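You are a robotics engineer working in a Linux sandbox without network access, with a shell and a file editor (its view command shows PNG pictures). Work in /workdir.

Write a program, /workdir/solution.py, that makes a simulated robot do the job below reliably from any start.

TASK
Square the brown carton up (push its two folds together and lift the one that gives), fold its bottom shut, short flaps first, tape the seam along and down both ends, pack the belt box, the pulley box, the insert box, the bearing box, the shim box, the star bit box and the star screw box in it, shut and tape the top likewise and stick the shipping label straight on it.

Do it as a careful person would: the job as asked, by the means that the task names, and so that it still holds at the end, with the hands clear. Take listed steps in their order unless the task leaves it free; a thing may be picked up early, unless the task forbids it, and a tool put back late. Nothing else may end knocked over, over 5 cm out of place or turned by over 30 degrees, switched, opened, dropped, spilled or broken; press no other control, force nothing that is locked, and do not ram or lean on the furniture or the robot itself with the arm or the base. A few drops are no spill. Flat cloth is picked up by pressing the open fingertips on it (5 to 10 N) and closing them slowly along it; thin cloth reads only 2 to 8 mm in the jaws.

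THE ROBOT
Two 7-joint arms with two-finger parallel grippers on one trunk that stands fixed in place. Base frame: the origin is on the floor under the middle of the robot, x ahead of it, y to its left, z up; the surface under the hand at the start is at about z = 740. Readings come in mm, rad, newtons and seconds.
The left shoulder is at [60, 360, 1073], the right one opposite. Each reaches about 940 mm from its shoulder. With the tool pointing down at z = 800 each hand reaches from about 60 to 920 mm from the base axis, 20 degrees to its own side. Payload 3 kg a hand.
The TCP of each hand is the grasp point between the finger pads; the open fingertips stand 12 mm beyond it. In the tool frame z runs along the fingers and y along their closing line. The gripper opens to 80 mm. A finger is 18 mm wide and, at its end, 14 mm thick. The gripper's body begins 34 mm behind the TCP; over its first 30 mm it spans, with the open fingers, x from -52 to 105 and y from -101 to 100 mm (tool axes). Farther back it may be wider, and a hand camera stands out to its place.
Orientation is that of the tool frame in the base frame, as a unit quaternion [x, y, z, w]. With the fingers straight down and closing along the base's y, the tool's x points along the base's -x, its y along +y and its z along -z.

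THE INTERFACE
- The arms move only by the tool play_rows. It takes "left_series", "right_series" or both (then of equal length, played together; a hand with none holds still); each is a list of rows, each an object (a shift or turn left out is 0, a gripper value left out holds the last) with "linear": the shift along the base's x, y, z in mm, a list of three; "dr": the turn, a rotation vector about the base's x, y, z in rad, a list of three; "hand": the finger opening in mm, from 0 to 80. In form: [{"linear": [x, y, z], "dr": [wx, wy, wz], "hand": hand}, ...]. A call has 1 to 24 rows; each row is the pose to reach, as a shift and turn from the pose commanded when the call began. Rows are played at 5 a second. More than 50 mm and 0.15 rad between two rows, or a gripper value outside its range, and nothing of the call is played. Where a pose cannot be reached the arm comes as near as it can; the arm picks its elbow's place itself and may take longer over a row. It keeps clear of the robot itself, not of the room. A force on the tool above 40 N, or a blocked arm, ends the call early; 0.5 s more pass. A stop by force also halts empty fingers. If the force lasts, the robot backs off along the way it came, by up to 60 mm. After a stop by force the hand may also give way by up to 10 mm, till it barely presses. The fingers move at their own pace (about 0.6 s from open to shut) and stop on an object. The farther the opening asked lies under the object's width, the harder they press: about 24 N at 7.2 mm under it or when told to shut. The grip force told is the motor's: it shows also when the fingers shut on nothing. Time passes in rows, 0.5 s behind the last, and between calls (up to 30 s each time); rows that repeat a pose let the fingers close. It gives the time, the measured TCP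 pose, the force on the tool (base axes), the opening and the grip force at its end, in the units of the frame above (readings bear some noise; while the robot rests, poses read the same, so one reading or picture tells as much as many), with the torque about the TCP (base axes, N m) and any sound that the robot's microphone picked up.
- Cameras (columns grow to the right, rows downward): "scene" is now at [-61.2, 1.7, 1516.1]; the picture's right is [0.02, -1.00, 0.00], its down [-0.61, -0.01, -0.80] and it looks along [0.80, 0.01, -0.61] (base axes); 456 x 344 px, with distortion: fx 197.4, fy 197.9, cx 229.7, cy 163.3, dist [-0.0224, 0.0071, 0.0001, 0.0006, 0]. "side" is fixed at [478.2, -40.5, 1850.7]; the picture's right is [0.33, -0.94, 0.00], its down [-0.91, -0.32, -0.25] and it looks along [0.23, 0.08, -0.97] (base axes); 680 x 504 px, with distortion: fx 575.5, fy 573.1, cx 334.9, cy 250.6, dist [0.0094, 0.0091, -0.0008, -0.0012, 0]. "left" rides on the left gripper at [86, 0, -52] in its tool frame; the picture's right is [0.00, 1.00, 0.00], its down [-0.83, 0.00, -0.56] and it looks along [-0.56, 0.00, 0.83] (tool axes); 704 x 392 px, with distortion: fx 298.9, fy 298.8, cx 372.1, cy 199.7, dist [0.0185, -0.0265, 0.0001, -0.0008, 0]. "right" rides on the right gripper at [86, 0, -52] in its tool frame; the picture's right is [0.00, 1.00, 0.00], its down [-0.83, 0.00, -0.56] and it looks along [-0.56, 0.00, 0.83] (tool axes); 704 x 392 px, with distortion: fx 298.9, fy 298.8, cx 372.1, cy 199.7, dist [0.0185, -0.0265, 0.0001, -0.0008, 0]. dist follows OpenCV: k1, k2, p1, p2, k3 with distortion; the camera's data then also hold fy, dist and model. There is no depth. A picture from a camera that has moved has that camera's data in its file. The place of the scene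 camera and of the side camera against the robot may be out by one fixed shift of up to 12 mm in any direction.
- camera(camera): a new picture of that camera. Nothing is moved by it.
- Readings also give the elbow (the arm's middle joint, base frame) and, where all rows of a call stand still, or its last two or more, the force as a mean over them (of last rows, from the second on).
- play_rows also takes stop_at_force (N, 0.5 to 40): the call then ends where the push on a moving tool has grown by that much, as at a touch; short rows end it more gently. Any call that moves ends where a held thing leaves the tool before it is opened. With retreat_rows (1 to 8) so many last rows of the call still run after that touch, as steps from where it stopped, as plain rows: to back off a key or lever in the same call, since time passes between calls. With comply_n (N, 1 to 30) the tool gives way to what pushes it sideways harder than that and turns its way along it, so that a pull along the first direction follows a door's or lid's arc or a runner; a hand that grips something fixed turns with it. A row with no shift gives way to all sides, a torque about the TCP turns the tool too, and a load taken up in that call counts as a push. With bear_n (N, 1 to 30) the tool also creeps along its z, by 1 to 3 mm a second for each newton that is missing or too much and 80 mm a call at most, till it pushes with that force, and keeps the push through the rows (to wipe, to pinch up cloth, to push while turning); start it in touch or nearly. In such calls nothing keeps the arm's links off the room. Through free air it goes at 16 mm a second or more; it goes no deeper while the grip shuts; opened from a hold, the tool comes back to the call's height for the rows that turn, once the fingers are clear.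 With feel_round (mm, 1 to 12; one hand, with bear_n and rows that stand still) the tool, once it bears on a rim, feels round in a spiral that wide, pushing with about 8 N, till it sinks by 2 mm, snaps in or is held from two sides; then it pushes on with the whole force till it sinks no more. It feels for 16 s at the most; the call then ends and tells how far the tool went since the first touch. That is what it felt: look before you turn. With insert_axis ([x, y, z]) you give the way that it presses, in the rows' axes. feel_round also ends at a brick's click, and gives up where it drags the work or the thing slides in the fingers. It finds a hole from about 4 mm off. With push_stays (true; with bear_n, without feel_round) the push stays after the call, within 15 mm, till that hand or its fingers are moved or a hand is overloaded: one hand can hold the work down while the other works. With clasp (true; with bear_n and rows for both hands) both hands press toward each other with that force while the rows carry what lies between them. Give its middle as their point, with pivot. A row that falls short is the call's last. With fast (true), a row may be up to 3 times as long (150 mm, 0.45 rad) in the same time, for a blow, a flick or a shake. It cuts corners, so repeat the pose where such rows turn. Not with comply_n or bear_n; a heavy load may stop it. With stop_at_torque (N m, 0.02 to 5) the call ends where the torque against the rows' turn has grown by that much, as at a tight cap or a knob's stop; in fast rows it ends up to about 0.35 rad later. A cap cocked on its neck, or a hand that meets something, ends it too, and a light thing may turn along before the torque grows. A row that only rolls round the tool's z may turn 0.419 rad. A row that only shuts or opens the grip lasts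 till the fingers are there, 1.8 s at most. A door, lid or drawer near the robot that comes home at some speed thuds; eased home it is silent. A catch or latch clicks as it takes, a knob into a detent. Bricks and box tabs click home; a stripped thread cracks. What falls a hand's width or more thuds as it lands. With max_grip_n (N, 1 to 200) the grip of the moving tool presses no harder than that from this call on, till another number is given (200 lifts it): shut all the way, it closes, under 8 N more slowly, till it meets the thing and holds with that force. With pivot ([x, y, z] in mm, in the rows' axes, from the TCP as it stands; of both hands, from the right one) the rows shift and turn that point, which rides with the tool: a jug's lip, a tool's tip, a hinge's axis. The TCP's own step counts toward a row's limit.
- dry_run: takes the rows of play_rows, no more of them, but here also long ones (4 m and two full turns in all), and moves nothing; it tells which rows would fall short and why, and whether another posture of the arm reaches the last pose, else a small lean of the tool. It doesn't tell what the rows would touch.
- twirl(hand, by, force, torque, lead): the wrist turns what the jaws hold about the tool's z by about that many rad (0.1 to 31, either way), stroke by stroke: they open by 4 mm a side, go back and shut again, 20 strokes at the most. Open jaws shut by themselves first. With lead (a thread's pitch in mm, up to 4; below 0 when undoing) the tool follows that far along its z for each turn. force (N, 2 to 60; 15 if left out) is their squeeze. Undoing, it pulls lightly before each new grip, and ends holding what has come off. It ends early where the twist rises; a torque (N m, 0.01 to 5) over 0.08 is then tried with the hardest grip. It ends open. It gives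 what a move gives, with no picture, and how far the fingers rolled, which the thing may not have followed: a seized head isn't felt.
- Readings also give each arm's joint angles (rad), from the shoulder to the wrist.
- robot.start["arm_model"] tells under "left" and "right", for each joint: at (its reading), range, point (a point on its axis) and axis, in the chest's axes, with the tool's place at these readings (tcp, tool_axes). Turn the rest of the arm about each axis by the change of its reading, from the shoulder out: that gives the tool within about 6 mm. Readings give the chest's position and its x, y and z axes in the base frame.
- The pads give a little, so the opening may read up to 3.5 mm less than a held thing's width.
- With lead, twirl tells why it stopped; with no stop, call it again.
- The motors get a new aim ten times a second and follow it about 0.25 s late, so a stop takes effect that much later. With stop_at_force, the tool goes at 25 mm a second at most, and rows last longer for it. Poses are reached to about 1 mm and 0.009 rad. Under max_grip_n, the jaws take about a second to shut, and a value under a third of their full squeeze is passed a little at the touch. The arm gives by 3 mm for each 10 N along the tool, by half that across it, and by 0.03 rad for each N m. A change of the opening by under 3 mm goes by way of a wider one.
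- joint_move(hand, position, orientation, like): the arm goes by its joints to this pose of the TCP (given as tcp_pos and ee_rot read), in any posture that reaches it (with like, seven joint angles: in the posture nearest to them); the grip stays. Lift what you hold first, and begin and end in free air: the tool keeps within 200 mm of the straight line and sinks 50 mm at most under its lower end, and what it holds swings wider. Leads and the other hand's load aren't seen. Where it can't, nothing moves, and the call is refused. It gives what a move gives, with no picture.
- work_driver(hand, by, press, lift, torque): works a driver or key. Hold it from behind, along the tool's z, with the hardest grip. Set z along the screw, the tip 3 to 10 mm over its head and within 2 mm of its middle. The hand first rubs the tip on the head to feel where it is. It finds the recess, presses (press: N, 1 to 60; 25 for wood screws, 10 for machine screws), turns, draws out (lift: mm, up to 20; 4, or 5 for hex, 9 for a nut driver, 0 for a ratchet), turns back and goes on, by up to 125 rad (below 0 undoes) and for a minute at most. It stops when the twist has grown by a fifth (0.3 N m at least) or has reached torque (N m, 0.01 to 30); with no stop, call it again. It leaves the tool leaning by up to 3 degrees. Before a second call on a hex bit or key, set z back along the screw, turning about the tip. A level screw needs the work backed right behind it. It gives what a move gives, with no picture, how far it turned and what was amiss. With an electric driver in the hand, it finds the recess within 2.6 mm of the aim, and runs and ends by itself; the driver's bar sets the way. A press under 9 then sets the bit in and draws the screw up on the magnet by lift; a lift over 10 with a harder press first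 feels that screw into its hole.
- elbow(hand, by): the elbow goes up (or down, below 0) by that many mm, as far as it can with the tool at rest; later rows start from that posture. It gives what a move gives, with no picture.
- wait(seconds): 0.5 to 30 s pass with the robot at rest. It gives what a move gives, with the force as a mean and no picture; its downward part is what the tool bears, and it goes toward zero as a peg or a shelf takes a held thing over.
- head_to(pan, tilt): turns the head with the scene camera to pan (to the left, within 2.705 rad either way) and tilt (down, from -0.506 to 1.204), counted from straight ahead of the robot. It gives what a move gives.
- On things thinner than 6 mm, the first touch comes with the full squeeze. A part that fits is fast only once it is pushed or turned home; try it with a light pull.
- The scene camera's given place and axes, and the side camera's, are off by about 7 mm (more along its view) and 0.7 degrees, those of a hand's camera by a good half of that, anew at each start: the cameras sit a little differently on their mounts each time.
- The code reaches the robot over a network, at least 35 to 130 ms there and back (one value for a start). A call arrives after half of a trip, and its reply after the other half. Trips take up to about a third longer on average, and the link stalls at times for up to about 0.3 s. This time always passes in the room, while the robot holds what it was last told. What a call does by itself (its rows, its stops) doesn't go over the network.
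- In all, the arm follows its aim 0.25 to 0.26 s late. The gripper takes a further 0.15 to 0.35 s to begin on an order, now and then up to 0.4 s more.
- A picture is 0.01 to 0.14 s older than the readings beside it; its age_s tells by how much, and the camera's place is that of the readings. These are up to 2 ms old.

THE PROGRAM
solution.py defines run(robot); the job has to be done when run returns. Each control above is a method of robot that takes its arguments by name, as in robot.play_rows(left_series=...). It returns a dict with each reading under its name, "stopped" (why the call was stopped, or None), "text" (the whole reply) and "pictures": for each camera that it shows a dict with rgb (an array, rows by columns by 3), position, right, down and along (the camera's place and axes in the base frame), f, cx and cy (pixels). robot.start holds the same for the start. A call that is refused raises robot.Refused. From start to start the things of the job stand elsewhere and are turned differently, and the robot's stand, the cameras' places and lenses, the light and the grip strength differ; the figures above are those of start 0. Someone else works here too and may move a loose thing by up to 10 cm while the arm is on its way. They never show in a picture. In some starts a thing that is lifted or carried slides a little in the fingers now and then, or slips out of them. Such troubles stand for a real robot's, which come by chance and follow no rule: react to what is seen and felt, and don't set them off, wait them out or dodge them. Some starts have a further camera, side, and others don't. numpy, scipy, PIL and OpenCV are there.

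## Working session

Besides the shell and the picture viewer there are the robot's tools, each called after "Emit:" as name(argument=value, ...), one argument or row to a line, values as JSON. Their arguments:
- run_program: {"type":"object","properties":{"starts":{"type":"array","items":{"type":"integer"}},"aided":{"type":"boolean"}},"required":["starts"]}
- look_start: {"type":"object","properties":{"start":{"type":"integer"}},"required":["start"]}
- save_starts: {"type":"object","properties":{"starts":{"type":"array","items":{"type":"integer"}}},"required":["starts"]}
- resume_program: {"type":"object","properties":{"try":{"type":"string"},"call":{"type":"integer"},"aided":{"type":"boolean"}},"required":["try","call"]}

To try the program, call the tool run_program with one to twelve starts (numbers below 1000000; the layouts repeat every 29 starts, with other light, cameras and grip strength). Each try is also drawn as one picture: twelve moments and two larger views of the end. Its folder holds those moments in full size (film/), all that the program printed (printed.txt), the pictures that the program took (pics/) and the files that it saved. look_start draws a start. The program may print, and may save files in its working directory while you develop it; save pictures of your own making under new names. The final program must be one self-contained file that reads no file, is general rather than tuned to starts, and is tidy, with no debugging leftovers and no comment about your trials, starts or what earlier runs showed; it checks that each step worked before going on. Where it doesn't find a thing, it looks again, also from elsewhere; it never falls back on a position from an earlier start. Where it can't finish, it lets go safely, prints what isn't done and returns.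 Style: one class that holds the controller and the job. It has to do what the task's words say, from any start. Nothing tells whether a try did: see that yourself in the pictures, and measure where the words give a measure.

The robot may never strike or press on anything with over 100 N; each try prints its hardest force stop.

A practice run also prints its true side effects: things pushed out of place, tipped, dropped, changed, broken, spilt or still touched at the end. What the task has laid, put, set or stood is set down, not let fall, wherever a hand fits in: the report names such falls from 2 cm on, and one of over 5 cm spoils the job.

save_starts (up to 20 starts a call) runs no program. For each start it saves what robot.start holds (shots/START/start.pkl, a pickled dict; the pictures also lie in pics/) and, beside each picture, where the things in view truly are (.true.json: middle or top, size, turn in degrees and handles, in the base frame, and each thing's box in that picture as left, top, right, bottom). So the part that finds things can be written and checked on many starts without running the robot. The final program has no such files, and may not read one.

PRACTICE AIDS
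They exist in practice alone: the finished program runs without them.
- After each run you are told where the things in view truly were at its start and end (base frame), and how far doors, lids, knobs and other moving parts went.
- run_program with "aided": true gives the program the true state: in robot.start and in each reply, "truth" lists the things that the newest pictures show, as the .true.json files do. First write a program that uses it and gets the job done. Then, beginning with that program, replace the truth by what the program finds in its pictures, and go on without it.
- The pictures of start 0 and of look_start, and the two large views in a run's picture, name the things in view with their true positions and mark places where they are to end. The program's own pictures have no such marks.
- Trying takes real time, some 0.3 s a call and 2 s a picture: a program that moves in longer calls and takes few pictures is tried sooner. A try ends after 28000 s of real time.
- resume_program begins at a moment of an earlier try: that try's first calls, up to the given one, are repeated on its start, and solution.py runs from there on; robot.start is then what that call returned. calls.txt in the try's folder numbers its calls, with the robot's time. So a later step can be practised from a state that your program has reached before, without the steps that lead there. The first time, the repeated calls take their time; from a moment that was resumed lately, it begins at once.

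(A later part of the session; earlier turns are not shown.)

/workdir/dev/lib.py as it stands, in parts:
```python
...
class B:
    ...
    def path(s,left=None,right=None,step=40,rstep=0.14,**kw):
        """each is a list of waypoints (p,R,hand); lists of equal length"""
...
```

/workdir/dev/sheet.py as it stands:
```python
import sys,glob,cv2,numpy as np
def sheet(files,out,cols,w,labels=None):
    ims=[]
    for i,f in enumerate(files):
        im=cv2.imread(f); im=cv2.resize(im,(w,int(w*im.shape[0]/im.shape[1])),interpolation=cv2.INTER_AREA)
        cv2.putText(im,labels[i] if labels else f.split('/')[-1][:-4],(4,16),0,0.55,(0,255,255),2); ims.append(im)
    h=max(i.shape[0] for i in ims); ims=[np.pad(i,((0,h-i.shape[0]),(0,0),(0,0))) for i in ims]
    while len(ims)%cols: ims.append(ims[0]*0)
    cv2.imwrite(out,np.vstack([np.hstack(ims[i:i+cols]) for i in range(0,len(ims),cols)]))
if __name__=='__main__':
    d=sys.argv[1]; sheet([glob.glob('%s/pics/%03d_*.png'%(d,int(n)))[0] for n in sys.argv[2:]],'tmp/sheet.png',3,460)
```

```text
truly, at the start (base frame, mm): brown carton middle [668.0, 97.0, 742.0], turned -91.0 degrees; belt box middle [726.0, 313.0, 754.0], turned -77.0 degrees; brown carton inside top [623.0, 98.0, 823.0], turned -91.0 degrees; pulley box middle [816.0, 326.0, 755.0], turned -87.0 degrees; insert box middle [619.0, 280.0, 751.0], turned -105.0 degrees; bearing box middle [601.0, 445.0, 754.0], turned -100.0 degrees; shim box middle [912.0, 330.0, 750.0], turned -75.0 degrees; star bit box middle [831.0, 425.0, 750.0], turned -91.0 degrees; star screw box middle [720.0, 464.0, 751.0], turned -80.0 degrees; shipping label middle [852.0, -417.0, 815.0], turned -106.0 degrees; brown carton back bottom flap middle [575.0, -62.0, 751.0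], turned to 0.0 degrees (shut 90.0, open 0.0); brown carton back wall middle [666.0, -63.0, 751.0], turned to 178.0 degrees (shut 90.0, open 0.0); brown carton front bottom flap middle [576.0, 98.0, 742.0], turned to 0.0 degrees (shut 90.0, open 0.0); brown carton left bottom flap middle [581.0, 128.0, 748.0], turned to 0.0 degrees (shut 90.0, open 0.0); brown carton left wall middle [668.0, 127.0, 748.0], turned to 2.0 degrees (shut 90.0, open 0.0); brown carton back top flap middle [758.0, -63.0, 751.0], turned to 0.0 degrees (shut 90.0, open 0.0)
truly, at the end (base frame, mm): brown carton middle [656.0, -89.0, 792.0], turned 168.0 degrees; belt box middle [662.0, -42.0, 757.0], turned 78.0 degrees; brown carton inside top [673.0, -9.0, 748.0], turned 168.0 degrees; pulley box middle [679.0, 35.0, 758.0], turned -12.0 degrees; insert box middle [662.0, -44.0, 782.0], turned 78.0 degrees; shim box middle [661.0, -43.0, 803.0], turned 168.0 degrees; star bit box middle [678.0, 29.0, 811.0], turned -101.0 degrees; star screw box middle [662.0, -46.0, 824.0], turned 78.0 degrees; shipping label middle [620.0, -36.0, 845.0], turned -103.0 degrees; brown carton back top flap middle [678.0, 32.0, 843.0], turned to 89.8 degrees (shut 90.0, open 0.0); brown carton front top flap middle [664.0, -49.0, 843.0], turned to 90.0 degrees (shut 90.0, open 0.0); brown carton right top flap middle [602.0, 7.0, 839.0], turned to 89.7 degrees (shut 90.0, open 0.0); brown carton back wall middle [686.0, 72.0, 792.0], turned to 91.5 degrees (shut 90.0, open 0.0); brown carton left top flap middle [740.0, -24.0, 839.0], turned to 89.7 degrees (shut 90.0, open 0.0); brown carton right wall middle [562.0, 15.0, 792.0], turned to 88.5 degrees (shut 90.0, open 0.0); brown carton left wall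 middle [780.0, -32.0, 792.0], turned to 88.5 degrees (shut 90.0, open 0.0)
truly, parts that move: brown carton back bottom flap turns from 90 (shut) to 0 (open) degrees: 0 at the start, -42.7 to 90.3 on the way, 90 at the end; brown carton back wall turns from 90 (shut) to 0 (open) degrees: 178 at the start, 90 to 178 on the way, 91.5 at the end; brown carton front bottom flap turns from 90 (shut) to 0 (open) degrees: 0 at the start, -41.8 to 90.3 on the way, 90 at the end; brown carton left bottom flap turns from 90 (shut) to 0 (open) degrees: 0 at the start, -6.5 to 95.8 on the way, 89.7 at the end; brown carton left wall turns from 90 (shut) to 0 (open) degrees: 2 at the start, 2 to 135 on the way, 88.5 at the end; brown carton back top flap turns from 90 (shut) to 0 (open) degrees: 0 at the start, -90.2 to 90.3 on the way, 89.8 at the end; brown carton left top flap turns from 90 (shut) to 0 (open) degrees: 0 at the start, -35.4 to 94.9 on the way, 89.7 at the end; brown carton front top flap turns from 90 (shut) to 0 (open) degrees: 0 at the start, -88.8 to 90.3 on the way, 90 at the end
The carton is packed, taped and labelled.

start 350: the program ran to its end; ended at 1089 s after 593 calls; force stops 0; side effects: none; picture: runs/125_start350/film.png
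truly, at the start (base frame, mm): brown carton middle [670.0, 127.0, 742.0], turned -70.0 degrees; belt box middle [698.0, 315.0, 754.0], turned -72.0 degrees; brown carton inside top [628.0, 112.0, 823.0], turned -70.0 degrees; pulley box middle [810.0, 304.0, 755.0], turned -91.0 degrees; insert box middle [621.0, 295.0, 751.0], turned -93.0 degrees; bearing box middle [638.0, 415.0, 754.0], turned -118.0 degrees; shim box middle [900.0, 284.0, 750.0], turned -105.0 degrees; star bit box middle [835.0, 425.0, 750.0], turned -76.0 degrees; star screw box middle [724.0, 465.0, 751.0], turned -68.0 degrees; shipping label middle [885.0, -400.0, 815.0], turned -92.0 degrees; brown carton back bottom flap middle [639.0, -55.0, 751.0], turned to 0.0 degrees (shut 90.0, open 0.0); brown carton front bottom flap middle [584.0, 96.0, 742.0], turned to 0.0 degrees (shut 90.0, open 0.0); brown carton back wall middle [725.0, -23.0, 751.0], turned to 178.0 degrees (shut 90.0, open 0.0); brown carton left bottom flap middle [577.0, 125.0, 748.0], turned to 0.0 degrees (shut 90.0, open 0.0); red tape gun middle [744.0, -241.0, 769.0], turned 2.0 degrees; brown carton left wall middle [660.0, 155.0, 748.0], turned to 2.0 degrees (shut 90.0, open 0.0)
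truly, at the end (base frame, mm): brown carton middle [647.0, -90.0, 792.0], turned 169.0 degrees; belt box middle [651.0, -41.0, 757.0], turned 79.0 degrees; brown carton inside top [663.0, -10.0, 748.0], turned 169.0 degrees; pulley box middle [668.0, 35.0, 758.0], turned -11.0 degrees; insert box middle [651.0, -44.0, 782.0], turned 79.0 degrees; bearing box middle [667.0, 33.0, 787.0], turned -101.0 degrees; shim box middle [652.0, -47.0, 803.0], turned 170.0 degrees; star bit box middle [665.0, 31.0, 811.0], turned -101.0 degrees; star screw box middle [652.0, -45.0, 824.0], turned 79.0 degrees; shipping label middle [616.0, -41.0, 845.0], turned -101.0 degrees; brown carton back top flap middle [668.0, 31.0, 843.0], turned to 89.8 degrees (shut 90.0, open 0.0); brown carton front top flap middle [655.0, -50.0, 843.0], turned to 90.0 degrees (shut 90.0, open 0.0); brown carton right top flap middle [592.0, 5.0, 839.0], turned to 89.7 degrees (shut 90.0, open 0.0); brown carton back wall middle [676.0, 71.0, 792.0], turned to 91.2 degrees (shut 90.0, open 0.0); brown carton left top flap middle [731.0, -23.0, 839.0], turned to 89.7 degrees (shut 90.0, open 0.0); brown carton right wall middle [552.0, 12.0, 792.0], turned to 88.8 degrees (shut 90.0, open 0.0)
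truly, parts that move: brown carton back bottom flap turns from 90 (shut) to 0 (open) degrees: 0 at the start, -43.8 to 90.3 on the way, 90 at the end; brown carton front bottom flap turns from 90 (shut) to 0 (open) degrees: 0 at the start, -42.5 to 90.3 on the way, 90 at the end; brown carton back wall turns from 90 (shut) to 0 (open) degrees: 178 at the start, 90.1 to 178 on the way, 91.2 at the end; brown carton left bottom flap turns from 90 (shut) to 0 (open) degrees: 0 at the start, -6.3 to 95.7 on the way, 89.7 at the end; brown carton left wall turns from 90 (shut) to 0 (open) degrees: 2 at the start, 2 to 135 on the way, 88.8 at the end; brown carton left top flap turns from 90 (shut) to 0 (open) degrees: 0 at the start, -38 to 95.9 on the way, 89.7 at the end; brown carton front top flap turns from 90 (shut) to 0 (open) degrees: 0 at the start, -88.8 to 90.3 on the way, 90 at the end; brown carton right bottom flap turns from 90 (shut) to 0 (open) degrees: -0 at the start, -6.4 to 95.4 on the way, 89.7 at the end
The carton is packed, taped and labelled.

start 351: the program ran to its end; ended at 1094 s after 586 calls; force stops 0; side effects: none; picture: runs/125_start351/film.png
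truly, at the start (base frame, mm): brown carton middle [653.0, 141.0, 742.0], turned -78.0 degrees; belt box middle [735.0, 332.0, 754.0], turned -92.0 degrees; brown carton inside top [610.0, 132.0, 823.0], turned -78.0 degrees; pulley box middle [810.0, 327.0, 755.0], turned -100.0 degrees; insert box middle [637.0, 314.0, 751.0], turned -99.0 degrees; bearing box middle [648.0, 459.0, 754.0], turned -97.0 degrees; shim box middle [885.0, 427.0, 750.0], turned -105.0 degrees; star bit box middle [804.0, 414.0, 750.0], turned -122.0 degrees; star screw box middle [737.0, 419.0, 751.0], turned -96.0 degrees; shipping label middle [757.0, -399.0, 815.0], turned -118.0 degrees; brown carton back bottom flap middle [596.0, -34.0, 751.0], turned to 0.0 degrees (shut 90.0, open 0.0); brown carton back wall middle [686.0, -15.0, 751.0], turned to 178.0 degrees (shut 90.0, open 0.0); brown carton front bottom flap middle [564.0, 123.0, 742.0], turned to 0.0 degrees (shut 90.0, open 0.0); brown carton left bottom flap middle [561.0, 153.0, 748.0], turned to 0.0 degrees (shut 90.0, open 0.0); brown carton left wall middle [647.0, 171.0, 748.0], turned to 2.0 degrees (shut 90.0, open 0.0); brown carton back top flap middle [775.0, 3.0, 751.0], turned to 0.0 degrees (shut 90.0, open 0.0)
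truly, at the end (base frame, mm): brown carton middle [642.0, -89.0, 792.0], turned 169.0 degrees; belt box middle [646.0, -38.0, 757.0], turned 79.0 degrees; brown carton inside top [658.0, -9.0, 748.0], turned 169.0 degrees; pulley box middle [661.0, 38.0, 758.0], turned -101.0 degrees; insert box middle [646.0, -44.0, 782.0], turned 79.0 degrees; bearing box middle [661.0, 36.0, 787.0], turned -101.0 degrees; shim box middle [646.0, -46.0, 803.0], turned 80.0 degrees; star bit box middle [659.0, 31.0, 811.0], turned -101.0 degrees; star screw box middle [646.0, -42.0, 824.0], turned 79.0 degrees; shipping label middle [603.0, -38.0, 845.0], turned -100.0 degrees; brown carton front top flap middle [650.0, -49.0, 843.0], turned to 90.0 degrees (shut 90.0, open 0.0); brown carton back top flap middle [662.0, 32.0, 843.0], turned to 89.8 degrees (shut 90.0, open 0.0); brown carton left top flap middle [726.0, -22.0, 839.0], turned to 89.7 degrees (shut 90.0, open 0.0); brown carton right top flap middle [586.0, 6.0, 839.0], turned to 89.7 degrees (shut 90.0, open 0.0); brown carton back wall middle [669.0, 72.0, 792.0], turned to 91.4 degrees (shut 90.0, open 0.0); red tape gun middle [710.0, -241.0, 769.0], turned 2.0 degrees
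truly, parts that move: brown carton back bottom flap turns from 90 (shut) to 0 (open) degrees: 0 at the start, -42.9 to 90.3 on the way, 90 at the end; brown carton back wall turns from 90 (shut) to 0 (open) degrees: 178 at the start, 89.9 to 178 on the way, 91.4 at the end; brown carton front bottom flap turns from 90 (shut) to 0 (open) degrees: 0 at the start, -42.7 to 90.3 on the way, 90 at the end; brown carton left bottom flap turns from 90 (shut) to 0 (open) degrees: 0 at the start, -7 to 95.3 on the way, 89.7 at the end; brown carton left wall turns from 90 (shut) to 0 (open) degrees: 2 at the start, 2 to 135 on the way, 88.7 at the end; brown carton back top flap turns from 90 (shut) to 0 (open) degrees: 0 at the start, -86.2 to 90.3 on the way, 89.8 at the end; brown carton left top flap turns from 90 (shut) to 0 (open) degrees: 0 at the start, -36.7 to 96.5 on the way, 89.7 at the end; brown carton front top flap turns from 90 (shut) to 0 (open) degrees: 0 at the start, -88.8 to 90.3 on the way, 90 at the end
The carton is packed, taped and labelled.

start 352: the program ran to its end; ended at 1250 s after 660 calls; force stops 0; side effects: none; picture: runs/125_start352/film.png
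truly, at the start (base frame, mm): brown carton middle [711.0, 90.0, 742.0], turned -84.0 degrees; belt box middle [681.0, 300.0, 754.0], turned -77.0 degrees; brown carton inside top [667.0, 86.0, 823.0], turned -84.0 degrees; pulley box middle [803.0, 265.0, 755.0], turned -97.0 degrees; insert box middle [587.0, 284.0, 751.0], turned -77.0 degrees; bearing box middle [647.0, 447.0, 754.0], turned -102.0 degrees; shim box middle [878.0, 337.0, 750.0], turned -116.0 degrees; star bit box middle [851.0, 443.0, 750.0], turned -126.0 degrees; star screw box middle [714.0, 464.0, 751.0], turned -103.0 degrees; shipping label middle [724.0, -432.0, 815.0], turned -100.0 degrees; brown carton back bottom flap middle [636.0, -78.0, 751.0], turned to 0.0 degrees (shut 90.0, open 0.0); brown carton right bottom flap middle [643.0, -108.0, 745.0], turned to -0.0 degrees (shut 90.0, open 0.0); brown carton front bottom flap middle [620.0, 81.0, 742.0], turned to 0.0 degrees (shut 90.0, open 0.0); brown carton left bottom flap middle [621.0, 111.0, 748.0], turned to 0.0 degrees (shut 90.0, open 0.0); brown carton back wall middle [727.0, -69.0, 751.0], turned to 178.0 degrees (shut 90.0, open 0.0); brown carton left wall middle [708.0, 120.0, 748.0], turned to 2.0 degrees (shut 90.0, open 0.0)
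truly, at the end (base frame, mm): brown carton middle [654.0, -102.0, 792.0], turned 169.0 degrees; belt box middle [662.0, -48.0, 757.0], turned 80.0 degrees; brown carton inside top [669.0, -21.0, 748.0], turned 169.0 degrees; pulley box middle [678.0, 20.0, 758.0], turned -10.0 degrees; insert box middle [660.0, -44.0, 782.0], turned -13.0 degrees; bearing box middle [676.0, 27.0, 787.0], turned -102.0 degrees; shim box middle [660.0, -49.0, 803.0], turned 79.0 degrees; star bit box middle [676.0, 14.0, 811.0], turned -100.0 degrees; star screw box middle [661.0, -55.0, 824.0], turned 79.0 degrees; shipping label middle [619.0, -49.0, 845.0], turned -101.0 degrees; brown carton back top flap middle [676.0, 19.0, 843.0], turned to 89.8 degrees (shut 90.0, open 0.0); brown carton front top flap middle [662.0, -62.0, 843.0], turned to 90.0 degrees (shut 90.0, open 0.0); brown carton right top flap middle [599.0, -8.0, 839.0], turned to 89.8 degrees (shut 90.0, open 0.0); brown carton back wall middle [684.0, 59.0, 792.0], turned to 90.4 degrees (shut 90.0, open 0.0); brown carton left top flap middle [739.0, -35.0, 839.0], turned to 89.7 degrees (shut 90.0, open 0.0); red tape gun middle [743.0, -242.0, 769.0], turned 2.0 degrees
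truly, parts that move: brown carton back bottom flap turns from 90 (shut) to 0 (open) degrees: 0 at the start, -41 to 90.3 on the way, 89.9 at the end; brown carton right bottom flap turns from 90 (shut) to 0 (open) degrees: -0 at the start, -6.3 to 95.1 on the way, 89.7 at the end; brown carton front bottom flap turns from 90 (shut) to 0 (open) degrees: 0 at the start, -42.5 to 90.3 on the way, 90 at the end; brown carton left bottom flap turns from 90 (shut) to 0 (open) degrees: 0 at the start, -6.5 to 95.5 on the way, 89.7 at the end; brown carton back wall turns from 90 (shut) to 0 (open) degrees: 178 at the start, 90.1 to 178 on the way, 90.4 at the end; brown carton left wall turns from 90 (shut) to 0 (open) degrees: 2 at the start, 2 to 135 on the way, 89.6 at the end; brown carton left top flap turns from 90 (shut) to 0 (open) degrees: 0 at the start, -37.2 to 96.1 on the way, 89.7 at the end; brown carton right wall turns from 90 (shut) to 0 (open) degrees: 2 at the start, 2 to 135 on the way, 89.6 at the end
The carton is packed, taped and labelled.

start 23: the program ran to its end; ended at 1165 s after 631 calls; force stops 0; side effects: none; picture: runs/125_start23/film.png
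truly, at the start (base frame, mm): belt box middle [710.0, 320.0, 754.0], turned -92.0 degrees; brown carton inside top [680.0, 130.0, 823.0], turned -90.0 degrees; pulley box middle [800.0, 310.0, 755.0], turned -86.0 degrees; insert box middle [625.0, 315.0, 751.0], turned -87.0 degrees; bearing box middle [640.0, 415.0, 754.0], turned -95.0 degrees; shim box middle [885.0, 340.0, 750.0], turned -88.0 degrees; star bit box middle [805.0, 415.0, 750.0], turned -94.0 degrees; star screw box middle [725.0, 420.0, 751.0], turned -84.0 degrees; shipping label middle [845.0, -380.0, 815.0], turned -90.0 degrees; brown carton back bottom flap middle [634.0, -30.0, 751.0], turned to 0.0 degrees (shut 90.0, open 0.0); brown carton back wall middle [725.0, -30.0, 751.0], turned to 178.0 degrees (shut 90.0, open 0.0); red tape gun middle [744.0, -241.0, 769.0], turned 2.0 degrees; brown carton back top flap middle [816.0, -30.0, 751.0], turned to 0.0 degrees (shut 90.0, open 0.0); brown carton left bottom flap middle [638.0, 160.0, 748.0], turned to 0.0 degrees (shut 90.0, open 0.0); brown carton front bottom flap middle [634.0, 130.0, 742.0], turned to 0.0 degrees (shut 90.0, open 0.0); brown carton left wall middle [725.0, 160.0, 748.0], turned to 2.0 degrees (shut 90.0, open 0.0)
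truly, at the end (base frame, mm): brown carton middle [648.0, -89.0, 792.0], turned 170.0 degrees; belt box middle [654.0, -32.0, 757.0], turned 79.0 degrees; brown carton inside top [663.0, -9.0, 748.0], turned 170.0 degrees; pulley box middle [665.0, 36.0, 758.0], turned 171.0 degrees; insert box middle [653.0, -42.0, 782.0], turned 80.0 degrees; bearing box middle [666.0, 33.0, 787.0], turned -99.0 degrees; shim box middle [651.0, -44.0, 803.0], turned 169.0 degrees; star bit box middle [665.0, 30.0, 811.0], turned -99.0 degrees; star screw box middle [653.0, -41.0, 824.0], turned 80.0 degrees; shipping label middle [610.0, -37.0, 845.0], turned -100.0 degrees; brown carton back top flap middle [666.0, 33.0, 843.0], turned to 89.8 degrees (shut 90.0, open 0.0); brown carton front top flap middle [655.0, -49.0, 843.0], turned to 90.0 degrees (shut 90.0, open 0.0); brown carton left top flap middle [730.0, -22.0, 839.0], turned to 89.8 degrees (shut 90.0, open 0.0); brown carton back wall middle [673.0, 73.0, 792.0], turned to 91.6 degrees (shut 90.0, open 0.0); brown carton right top flap middle [591.0, 5.0, 839.0], turned to 89.8 degrees (shut 90.0, open 0.0); brown carton left wall middle [771.0, -28.0, 792.0], turned to 88.4 degrees (shut 90.0, open 0.0)
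truly, parts that move: brown carton back bottom flap turns from 90 (shut) to 0 (open) degrees: 0 at the start, -42.9 to 90.3 on the way, 90 at the end; brown carton back wall turns from 90 (shut) to 0 (open) degrees: 178 at the start, 90.1 to 178 on the way, 91.6 at the end; brown carton back top flap turns from 90 (shut) to 0 (open) degrees: 0 at the start, -89.2 to 90.3 on the way, 89.8 at the end; brown carton left bottom flap turns from 90 (shut) to 0 (open) degrees: 0 at the start, -6.7 to 96.2 on the way, 89.7 at the end; brown carton front bottom flap turns from 90 (shut) to 0 (open) degrees: 0 at the start, -44.7 to 90.3 on the way, 90 at the end; brown carton left wall turns from 90 (shut) to 0 (open) degrees: 2 at the start, 2 to 135 on the way, 88.4 at the end; brown carton left top flap turns from 90 (shut) to 0 (open) degrees: 0 at the start, -37.5 to 96.4 on the way, 89.8 at the end; brown carton right wall turns from 90 (shut) to 0 (open) degrees: 2 at the start, 2 to 135 on the way, 88.4 at the end
The carton is packed, taped and labelled.

start 24: the program ran to its end; ended at 1071 s after 565 calls; force stops 0; side effects: none; picture: runs/125_start24/film.png
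truly, at the start (base frame, mm): brown carton middle [725.0, 130.0, 742.0], turned -90.0 degrees; belt box middle [710.0, 320.0, 754.0], turned -92.0 degrees; brown carton inside top [680.0, 130.0, 823.0], turned -90.0 degrees; pulley box middle [800.0, 310.0, 755.0], turned -86.0 degrees; insert box middle [625.0, 315.0, 751.0], turned -87.0 degrees; bearing box middle [640.0, 415.0, 754.0], turned -95.0 degrees; shim box middle [885.0, 340.0, 750.0], turned -88.0 degrees; star bit box middle [805.0, 415.0, 750.0], turned -94.0 degrees; star screw box middle [725.0, 420.0, 751.0], turned -84.0 degrees; shipping label middle [845.0, -380.0, 815.0], turned -90.0 degrees; brown carton back bottom flap middle [634.0, -30.0, 751.0], turned to 0.0 degrees (shut 90.0, open 0.0); brown carton front bottom flap middle [634.0, 130.0, 742.0], turned to 0.0 degrees (shut 90.0, open 0.0); brown carton back wall middle [725.0, -30.0, 751.0], turned to 178.0 degrees (shut 90.0, open 0.0); brown carton left bottom flap middle [638.0, 160.0, 748.0], turned to 0.0 degrees (shut 90.0, open 0.0); brown carton left wall middle [725.0, 160.0, 748.0], turned to 2.0 degrees (shut 90.0, open 0.0); red tape gun middle [744.0, -241.0, 769.0], turned 2.0 degrees
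truly, at the end (base frame, mm): brown carton middle [657.0, -92.0, 792.0], turned 168.0 degrees; belt box middle [664.0, -42.0, 757.0], turned 79.0 degrees; brown carton inside top [674.0, -12.0, 748.0], turned 168.0 degrees; pulley box middle [678.0, 32.0, 758.0], turned -12.0 degrees; insert box middle [662.0, -50.0, 782.0], turned 79.0 degrees; bearing box middle [678.0, 29.0, 787.0], turned -101.0 degrees; shim box middle [663.0, -48.0, 803.0], turned 169.0 degrees; star bit box middle [677.0, 26.0, 811.0], turned -102.0 degrees; star screw box middle [662.0, -50.0, 824.0], turned 80.0 degrees; shipping label middle [620.0, -41.0, 845.0], turned -102.0 degrees; brown carton back top flap middle [676.0, 30.0, 843.0], turned to 89.9 degrees (shut 90.0, open 0.0); brown carton front top flap middle [666.0, -52.0, 843.0], turned to 90.0 degrees (shut 90.0, open 0.0); brown carton left top flap middle [740.0, -27.0, 839.0], turned to 89.7 degrees (shut 90.0, open 0.0); brown carton right top flap middle [602.0, 5.0, 839.0], turned to 89.7 degrees (shut 90.0, open 0.0); brown carton back wall middle [685.0, 70.0, 792.0], turned to 92.4 degrees (shut 90.0, open 0.0); red tape gun middle [744.0, -242.0, 769.0], turned 2.0 degrees
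truly, parts that move: brown carton back bottom flap turns from 90 (shut) to 0 (open) degrees: 0 at the start, -44.8 to 90.3 on the way, 90 at the end; brown carton front bottom flap turns from 90 (shut) to 0 (open) degrees: 0 at the start, -42.8 to 90.3 on the way, 90 at the end; brown carton back wall turns from 90 (shut) to 0 (open) degrees: 178 at the start, 90.2 to 178 on the way, 92.4 at the end; brown carton left bottom flap turns from 90 (shut) to 0 (open) degrees: 0 at the start, -7.1 to 96.3 on the way, 89.7 at the end; brown carton left wall turns from 90 (shut) to 0 (open) degrees: 2 at the start, 2 to 135 on the way, 87.6 at the end; brown carton left top flap turns from 90 (shut) to 0 (open) degrees: 0 at the start, -35.5 to 95.1 on the way, 89.7 at the end; brown carton right wall turns from 90 (shut) to 0 (open) degrees: 2 at the start, 2 to 135 on the way, 87.6 at the end; brown carton front top flap turns from 90 (shut) to 0 (open) degrees: 0 at the start, -89.1 to 90.3 on the way, 90 at the end
The carton is packed, taped and labelled.
```

```bash
cd /workdir; cmp solution.py runs/125_start24/solution.py && echo same-file; python3 dev/ends.py 125; python3 - <<'E'
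import glob
for d in sorted(glob.glob('runs/125_start*'),key=lambda d:int(d.split('start')[1])):
    L=[l.split() for l in open(d+'/calls.txt')]; cams=[int(l[0]) for l in L if l[3]=='camera']
    pics=sorted(p.split('/')[-1][:-4] for p in glob.glob(d+'/pics/*.png') if '000_' not in p)
    out=[]
    for i in range(60,len(L)-1):
        if L[i][3]==L[i+1][3]=='joint_move':
            k=sum(c<=i for c in cams); out.append('#%d t%s before:%s after:%s'%(i+1,L[i][1],pics[k-1],','.join(p[:3]+p[4] for p in pics[k:k+5])))
    print(d.split('start')[1],len(L),out)
E
```

```text
same-file
23 631 ['#292 t566.8 before:326_left after:338l,340r,344l,348l,351l', '#485 t921.7 before:530_right after:540l,542r,546r,550r,557r']
24 565 []
319 561 []
320 565 []
321 569 []
322 576 []
323 564 []
348 645 ['#307 t581.0 before:341_left after:354l,356r,360l,363l,366l', '#339 t623.1 before:379_left after:387l,389r,393l,396l,399l']
349 628 ['#305 t597.5 before:340_left after:353l,355r,359l,362l,365l', '#358 t685.2 before:396_left after:408l,410r,414l,417l,421l']
350 593 ['#269 t511.8 before:301_left after:314l,316r,320l,323l,326l']
351 586 []
352 660 ['#307 t612.2 before:344_left after:355l,358r,364l,369l,371r', '#320 t631.4 before:364_left after:369l,371r,375l,378l,382l', '#438 t840.0 before:475_left after:492l,494r,501l,505l,520l']
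```

View /workdir/tmp/tape.png

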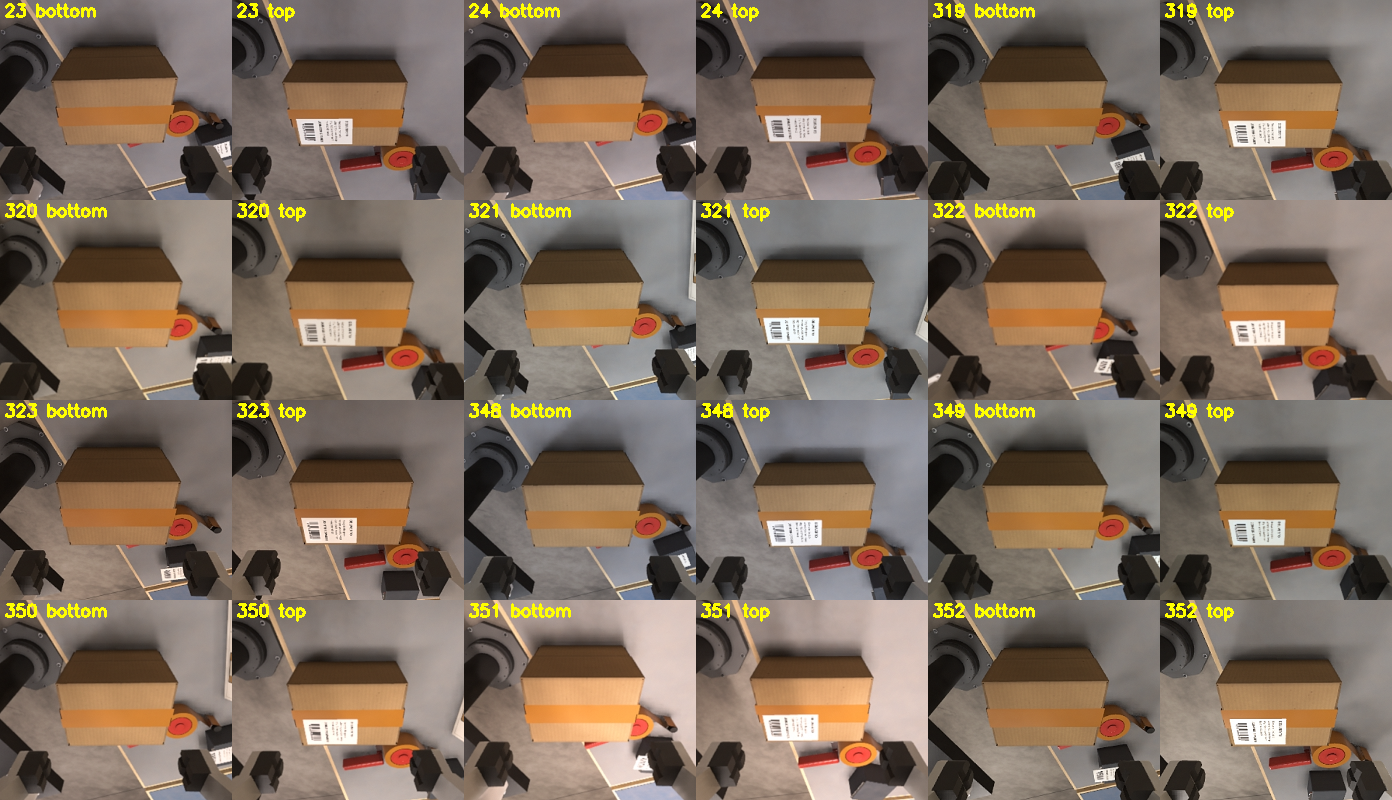

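```bash
cd /workdir && cmp solution.py dev/main_125.py && echo same && wc -l solution.py && ls runs | grep '^125' && cat dev/sheet.py
```

```text
same
1531 solution.py
125_start23
125_start24
125_start319
125_start320
125_start321
125_start322
125_start323
125_start348
125_start349
125_start350
125_start351
125_start352
import sys,glob,cv2,numpy as np
def sheet(files,out,cols,w,labels=None):
    ims=[]
    for i,f in enumerate(files):
        im=cv2.imread(f); im=cv2.resize(im,(w,int(w*im.shape[0]/im.shape[1])),interpolation=cv2.INTER_AREA)
        cv2.putText(im,labels[i] if labels else f.split('/')[-1][:-4],(4,16),0,0.55,(0,255,255),2); ims.append(im)
    h=max(i.shape[0] for i in ims); ims=[np.pad(i,((0,h-i.shape[0]),(0,0),(0,0))) for i in ims]
    while len(ims)%cols: ims.append(ims[0]*0)
    cv2.imwrite(out,np.vstack([np.hstack(ims[i:i+cols]) for i in range(0,len(ims),cols)]))
if __name__=='__main__':
    d=sys.argv[1]; sheet([glob.glob('%s/pics/%03d_*.png'%(d,int(n)))[0] for n in sys.argv[2:]],'tmp/sheet.png',3,460)
```

```bash
cd /workdir && for s in 23 348 349 350 352; do echo "=== $s"; cat runs/125_start$s/printed.txt | head -30; ls runs/125_start$s | head; done
```

```text
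=== 23
The carton is packed, taped and labelled.
calls.txt
film
film.png
pics
printed.txt
solution.py
=== 348
The carton is packed, taped and labelled.
calls.txt
film
film.png
pics
printed.txt
solution.py
=== 349
The carton is packed, taped and labelled.
calls.txt
film
film.png
pics
printed.txt
solution.py
=== 350
The carton is packed, taped and labelled.
calls.txt
film
film.png
pics
printed.txt
solution.py
=== 352
The carton is packed, taped and labelled.
calls.txt
film
film.png
pics
printed.txt
solution.py
```

```bash
cd /workdir && cat > tmp/chk.py <<'EOF'
import sys,glob
sys.path.insert(0,'dev')
from sheet import sheet
def near(d,n):
    fs=sorted(glob.glob('%s/pics/*.png'%d))
    return fs
for s in (23,348,349,350,352):
    d='runs/125_start%d'%s
    fs=near(d,0)
    print(s,len(fs),' '.join(f.split('/')[-1][:-4] for f in fs))
EOF
python3 tmp/chk.py
```

```text
23 86 000_left 000_right 000_scene 000_side 004_left 008_left 010_right 014_left 018_right 022_right 027_left 029_right 039_left 041_right 064_left 066_right 092_left 094_right 097_left 099_right 110_left 112_right 123_left 125_right 144_left 146_right 150_right 155_right 161_right 172_right 197_right 236_left 238_right 241_left 243_right 261_left 263_right 267_left 269_right 280_left 282_right 292_left 294_right 300_left 304_left 321_left 326_left 338_left 340_right 344_left 348_left 351_left 356_left 360_left 377_left 381_left 398_left 402_left 418_left 422_left 425_left 442_left 446_left 462_left 466_left 480_left 482_right 492_left 494_right 513_left 515_right 519_right 524_right 530_right 540_left 542_right 546_right 550_right 557_right 567_right 588_right 625_left 627_right 630_right 684_left 687_right
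348 91 000_left 000_right 000_scene 000_side 005_left 008_left 011_right 014_left 018_right 022_right 027_left 029_right 039_left 041_right 064_left 066_right 091_left 094_right 097_left 099_right 110_left 112_right 123_left 125_right 144_left 146_right 150_right 155_right 161_right 172_right 192_right 231_left 233_right 236_left 238_right 257_left 259_right 262_left 264_right 275_left 277_right 287_left 289_right 296_left 300_left 317_left 321_left 337_left 341_left 354_left 356_right 360_left 363_left 366_left 371_left 376_left 379_left 387_left 389_right 393_left 396_left 399_left 410_left 413_left 416_left 421_left 425_left 442_left 447_left 462_left 466_left 483_left 487_left 503_left 507_left 521_left 523_right 533_left 535_right 554_left 556_right 560_right 565_right 571_right 581_right 601_right 639_left 641_right 644_right 699_left 701_right
349 87 000_left 000_right 000_scene 000_side 004_left 008_left 010_right 014_left 018_right 022_right 027_left 029_right 039_left 041_right 064_left 066_right 092_left 094_right 097_left 099_right 110_left 112_right 123_left 125_right 144_left 146_right 151_right 155_right 162_right 171_right 193_right 231_left 233_right 236_left 238_right 255_left 257_right 261_left 263_right 274_left 276_right 286_left 288_right 294_left 298_left 315_left 320_left 336_left 340_left 353_left 355_right 359_left 362_left 365_left 370_left 374_left 391_left 396_left 408_left 410_right 414_left 417_left 421_left 426_left 430_left 446_left 450_left 467_left 471_left 486_left 491_left 504_left 506_right 517_left 519_right 538_left 540_right 544_right 548_right 554_right 564_right 586_right 622_left 624_right 628_right 682_left 684_right
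350 80 000_left 000_right 000_scene 000_side 004_left 008_left 010_right 014_left 018_right 022_right 027_left 029_right 039_left 042_right 065_left 067_right 093_left 095_right 098_left 100_right 111_left 113_right 124_left 126_right 145_left 147_right 152_right 156_right 162_right 173_right 195_right 234_left 236_right 239_left 241_right 259_left 261_right 264_left 266_right 277_left 279_right 289_left 291_right 297_left 301_left 314_left 316_right 320_left 323_left 326_left 332_left 336_left 353_left 357_left 373_left 377_left 394_left 398_left 414_left 418_left 435_left 439_left 455_left 459_left 473_left 475_right 485_left 487_right 506_left 508_right 513_right 517_right 523_right 531_right 551_right 586_left 588_right 591_right 646_left 648_right
352 91 000_left 000_right 000_scene 000_side 005_left 009_left 011_right 015_left 019_right 023_right 028_left 030_right 040_left 042_right 065_left 067_right 092_left 095_right 098_left 100_right 111_left 113_right 124_left 126_right 145_left 147_right 151_right 156_right 163_right 174_right 195_right 235_left 237_right 240_left 242_right 259_left 261_right 264_left 267_right 278_left 280_right 290_left 292_right 298_left 302_left 319_left 324_left 340_left 344_left 355_left 358_right 364_left 369_left 371_right 375_left 378_left 382_left 394_left 397_left 400_left 405_left 410_left 427_left 431_left 446_left 451_left 454_left 470_left 475_left 492_left 494_right 501_left 505_left 520_left 524_left 538_left 540_right 551_left 553_right 572_left 574_right 578_right 582_right 588_right 596_right 617_right 654_left 656_right 659_right 716_left 718_right
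```

```bash
cd /workdir && sed -n '470,560p' runs/125_start23/calls.txt | cut -c1-220
```

```text
470 895.6 s play_rows
471 896.6 s play_rows
472 897.7 s wait
473 897.8 s camera
474 899.3 s play_rows
475 901.5 s play_rows
476 903.5 s play_rows
477 906.5 s play_rows
478 907.5 s wait
479 907.6 s camera
480 908.6 s play_rows
481 911.8 s play_rows
482 913.5 s play_rows
483 915.1 s play_rows
484 917.3 s play_rows
485 921.7 s joint_move
486 924.2 s joint_move
487 926.4 s play_rows
488 927.5 s wait
489 927.6 s camera
490 928.7 s wait
491 928.8 s camera
492 930.5 s play_rows
493 932.3 s play_rows
494 933.4 s wait
495 933.5 s camera
496 934.9 s play_rows
497 935.9 s play_rows
498 937.0 s wait
499 937.1 s camera
500 938.2 s play_rows
501 940.4 s play_rows
502 942.2 s play_rows
503 945.1 s play_rows
504 946.1 s wait
505 946.2 s camera
506 949.7 s play_rows
507 952.5 s play_rows
508 953.7 s play_rows
509 954.5 s play_rows
510 955.6 s play_rows
511 956.4 s play_rows
512 957.6 s play_rows
513 960.8 s play_rows
514 961.9 s wait
515 962.0 s camera
516 964.6 s wait
517 966.2 s play_rows
518 967.6 s play_rows
519 969.0 s play_rows
520 970.4 s play_rows
521 971.8 s play_rows
522 973.2 s play_rows
523 974.6 s play_rows
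524 976.0 s play_rows
525 977.4 s play_rows
526 978.8 s play_rows
527 984.1 s play_rows
528 985.3 s play_rows
529 986.9 s play_rows
530 988.3 s play_rows
531 989.7 s play_rows
532 991.7 s play_rows
533 993.9 s play_rows
534 995.0 s wait
535 995.1 s camera
536 996.5 s play_rows
537 1000.9 s play_rows
538 1002.5 s play_rows
539 1003.7 s play_rows
540 1004.5 s play_rows
541 1005.7 s play_rows
542 1008.5 s play_rows
543 1011.5 s play_rows
544 1014.1 s play_rows
545 1015.9 s play_rows
546 1021.2 s play_rows
547 1026.6 s play_rows
548 1029.4 s play_rows
549 1031.0 s play_rows
550 1032.4 s play_rows
551 1033.8 s play_rows
552 1035.2 s play_rows
553 1036.6 s play_rows
554 1038.4 s play_rows
555 1040.2 s play_rows
556 1041.6 s play_rows
557 1047.0 s play_rows
558 1049.3 s play_rows
559 1051.3 s play_rows
560 1053.3 s play_rows
```

```bash
cd /workdir && python3 dev/sheet.py runs/125_start23 321 326 338 340 344 348 351 356 360 519 524 530 540 542 546 && cp tmp/sheet.png tmp/s23.png
python3 dev/sheet.py runs/125_start348 337 341 354 360 363 366 371 379 387 393 396 399 410 413 416 && cp tmp/sheet.png tmp/s348.png
python3 dev/sheet.py runs/125_start349 336 340 353 359 362 365 391 396 408 414 417 421 430 450 471 491 504 506 && cp tmp/sheet.png tmp/s349.png
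python3 dev/sheet.py runs/125_start350 297 301 314 320 323 326 332 336 353 && cp tmp/sheet.png tmp/s350.png
python3 dev/sheet.py runs/125_start352 340 344 355 364 369 375 378 382 394 470 475 492 501 505 520 && cp tmp/sheet.png tmp/s352.png; ls tmp/s*.png | tail
```

```text
tmp/s23.png
tmp/s348.png
tmp/s349.png
tmp/s350.png
tmp/s352.png
tmp/sheet.png
```

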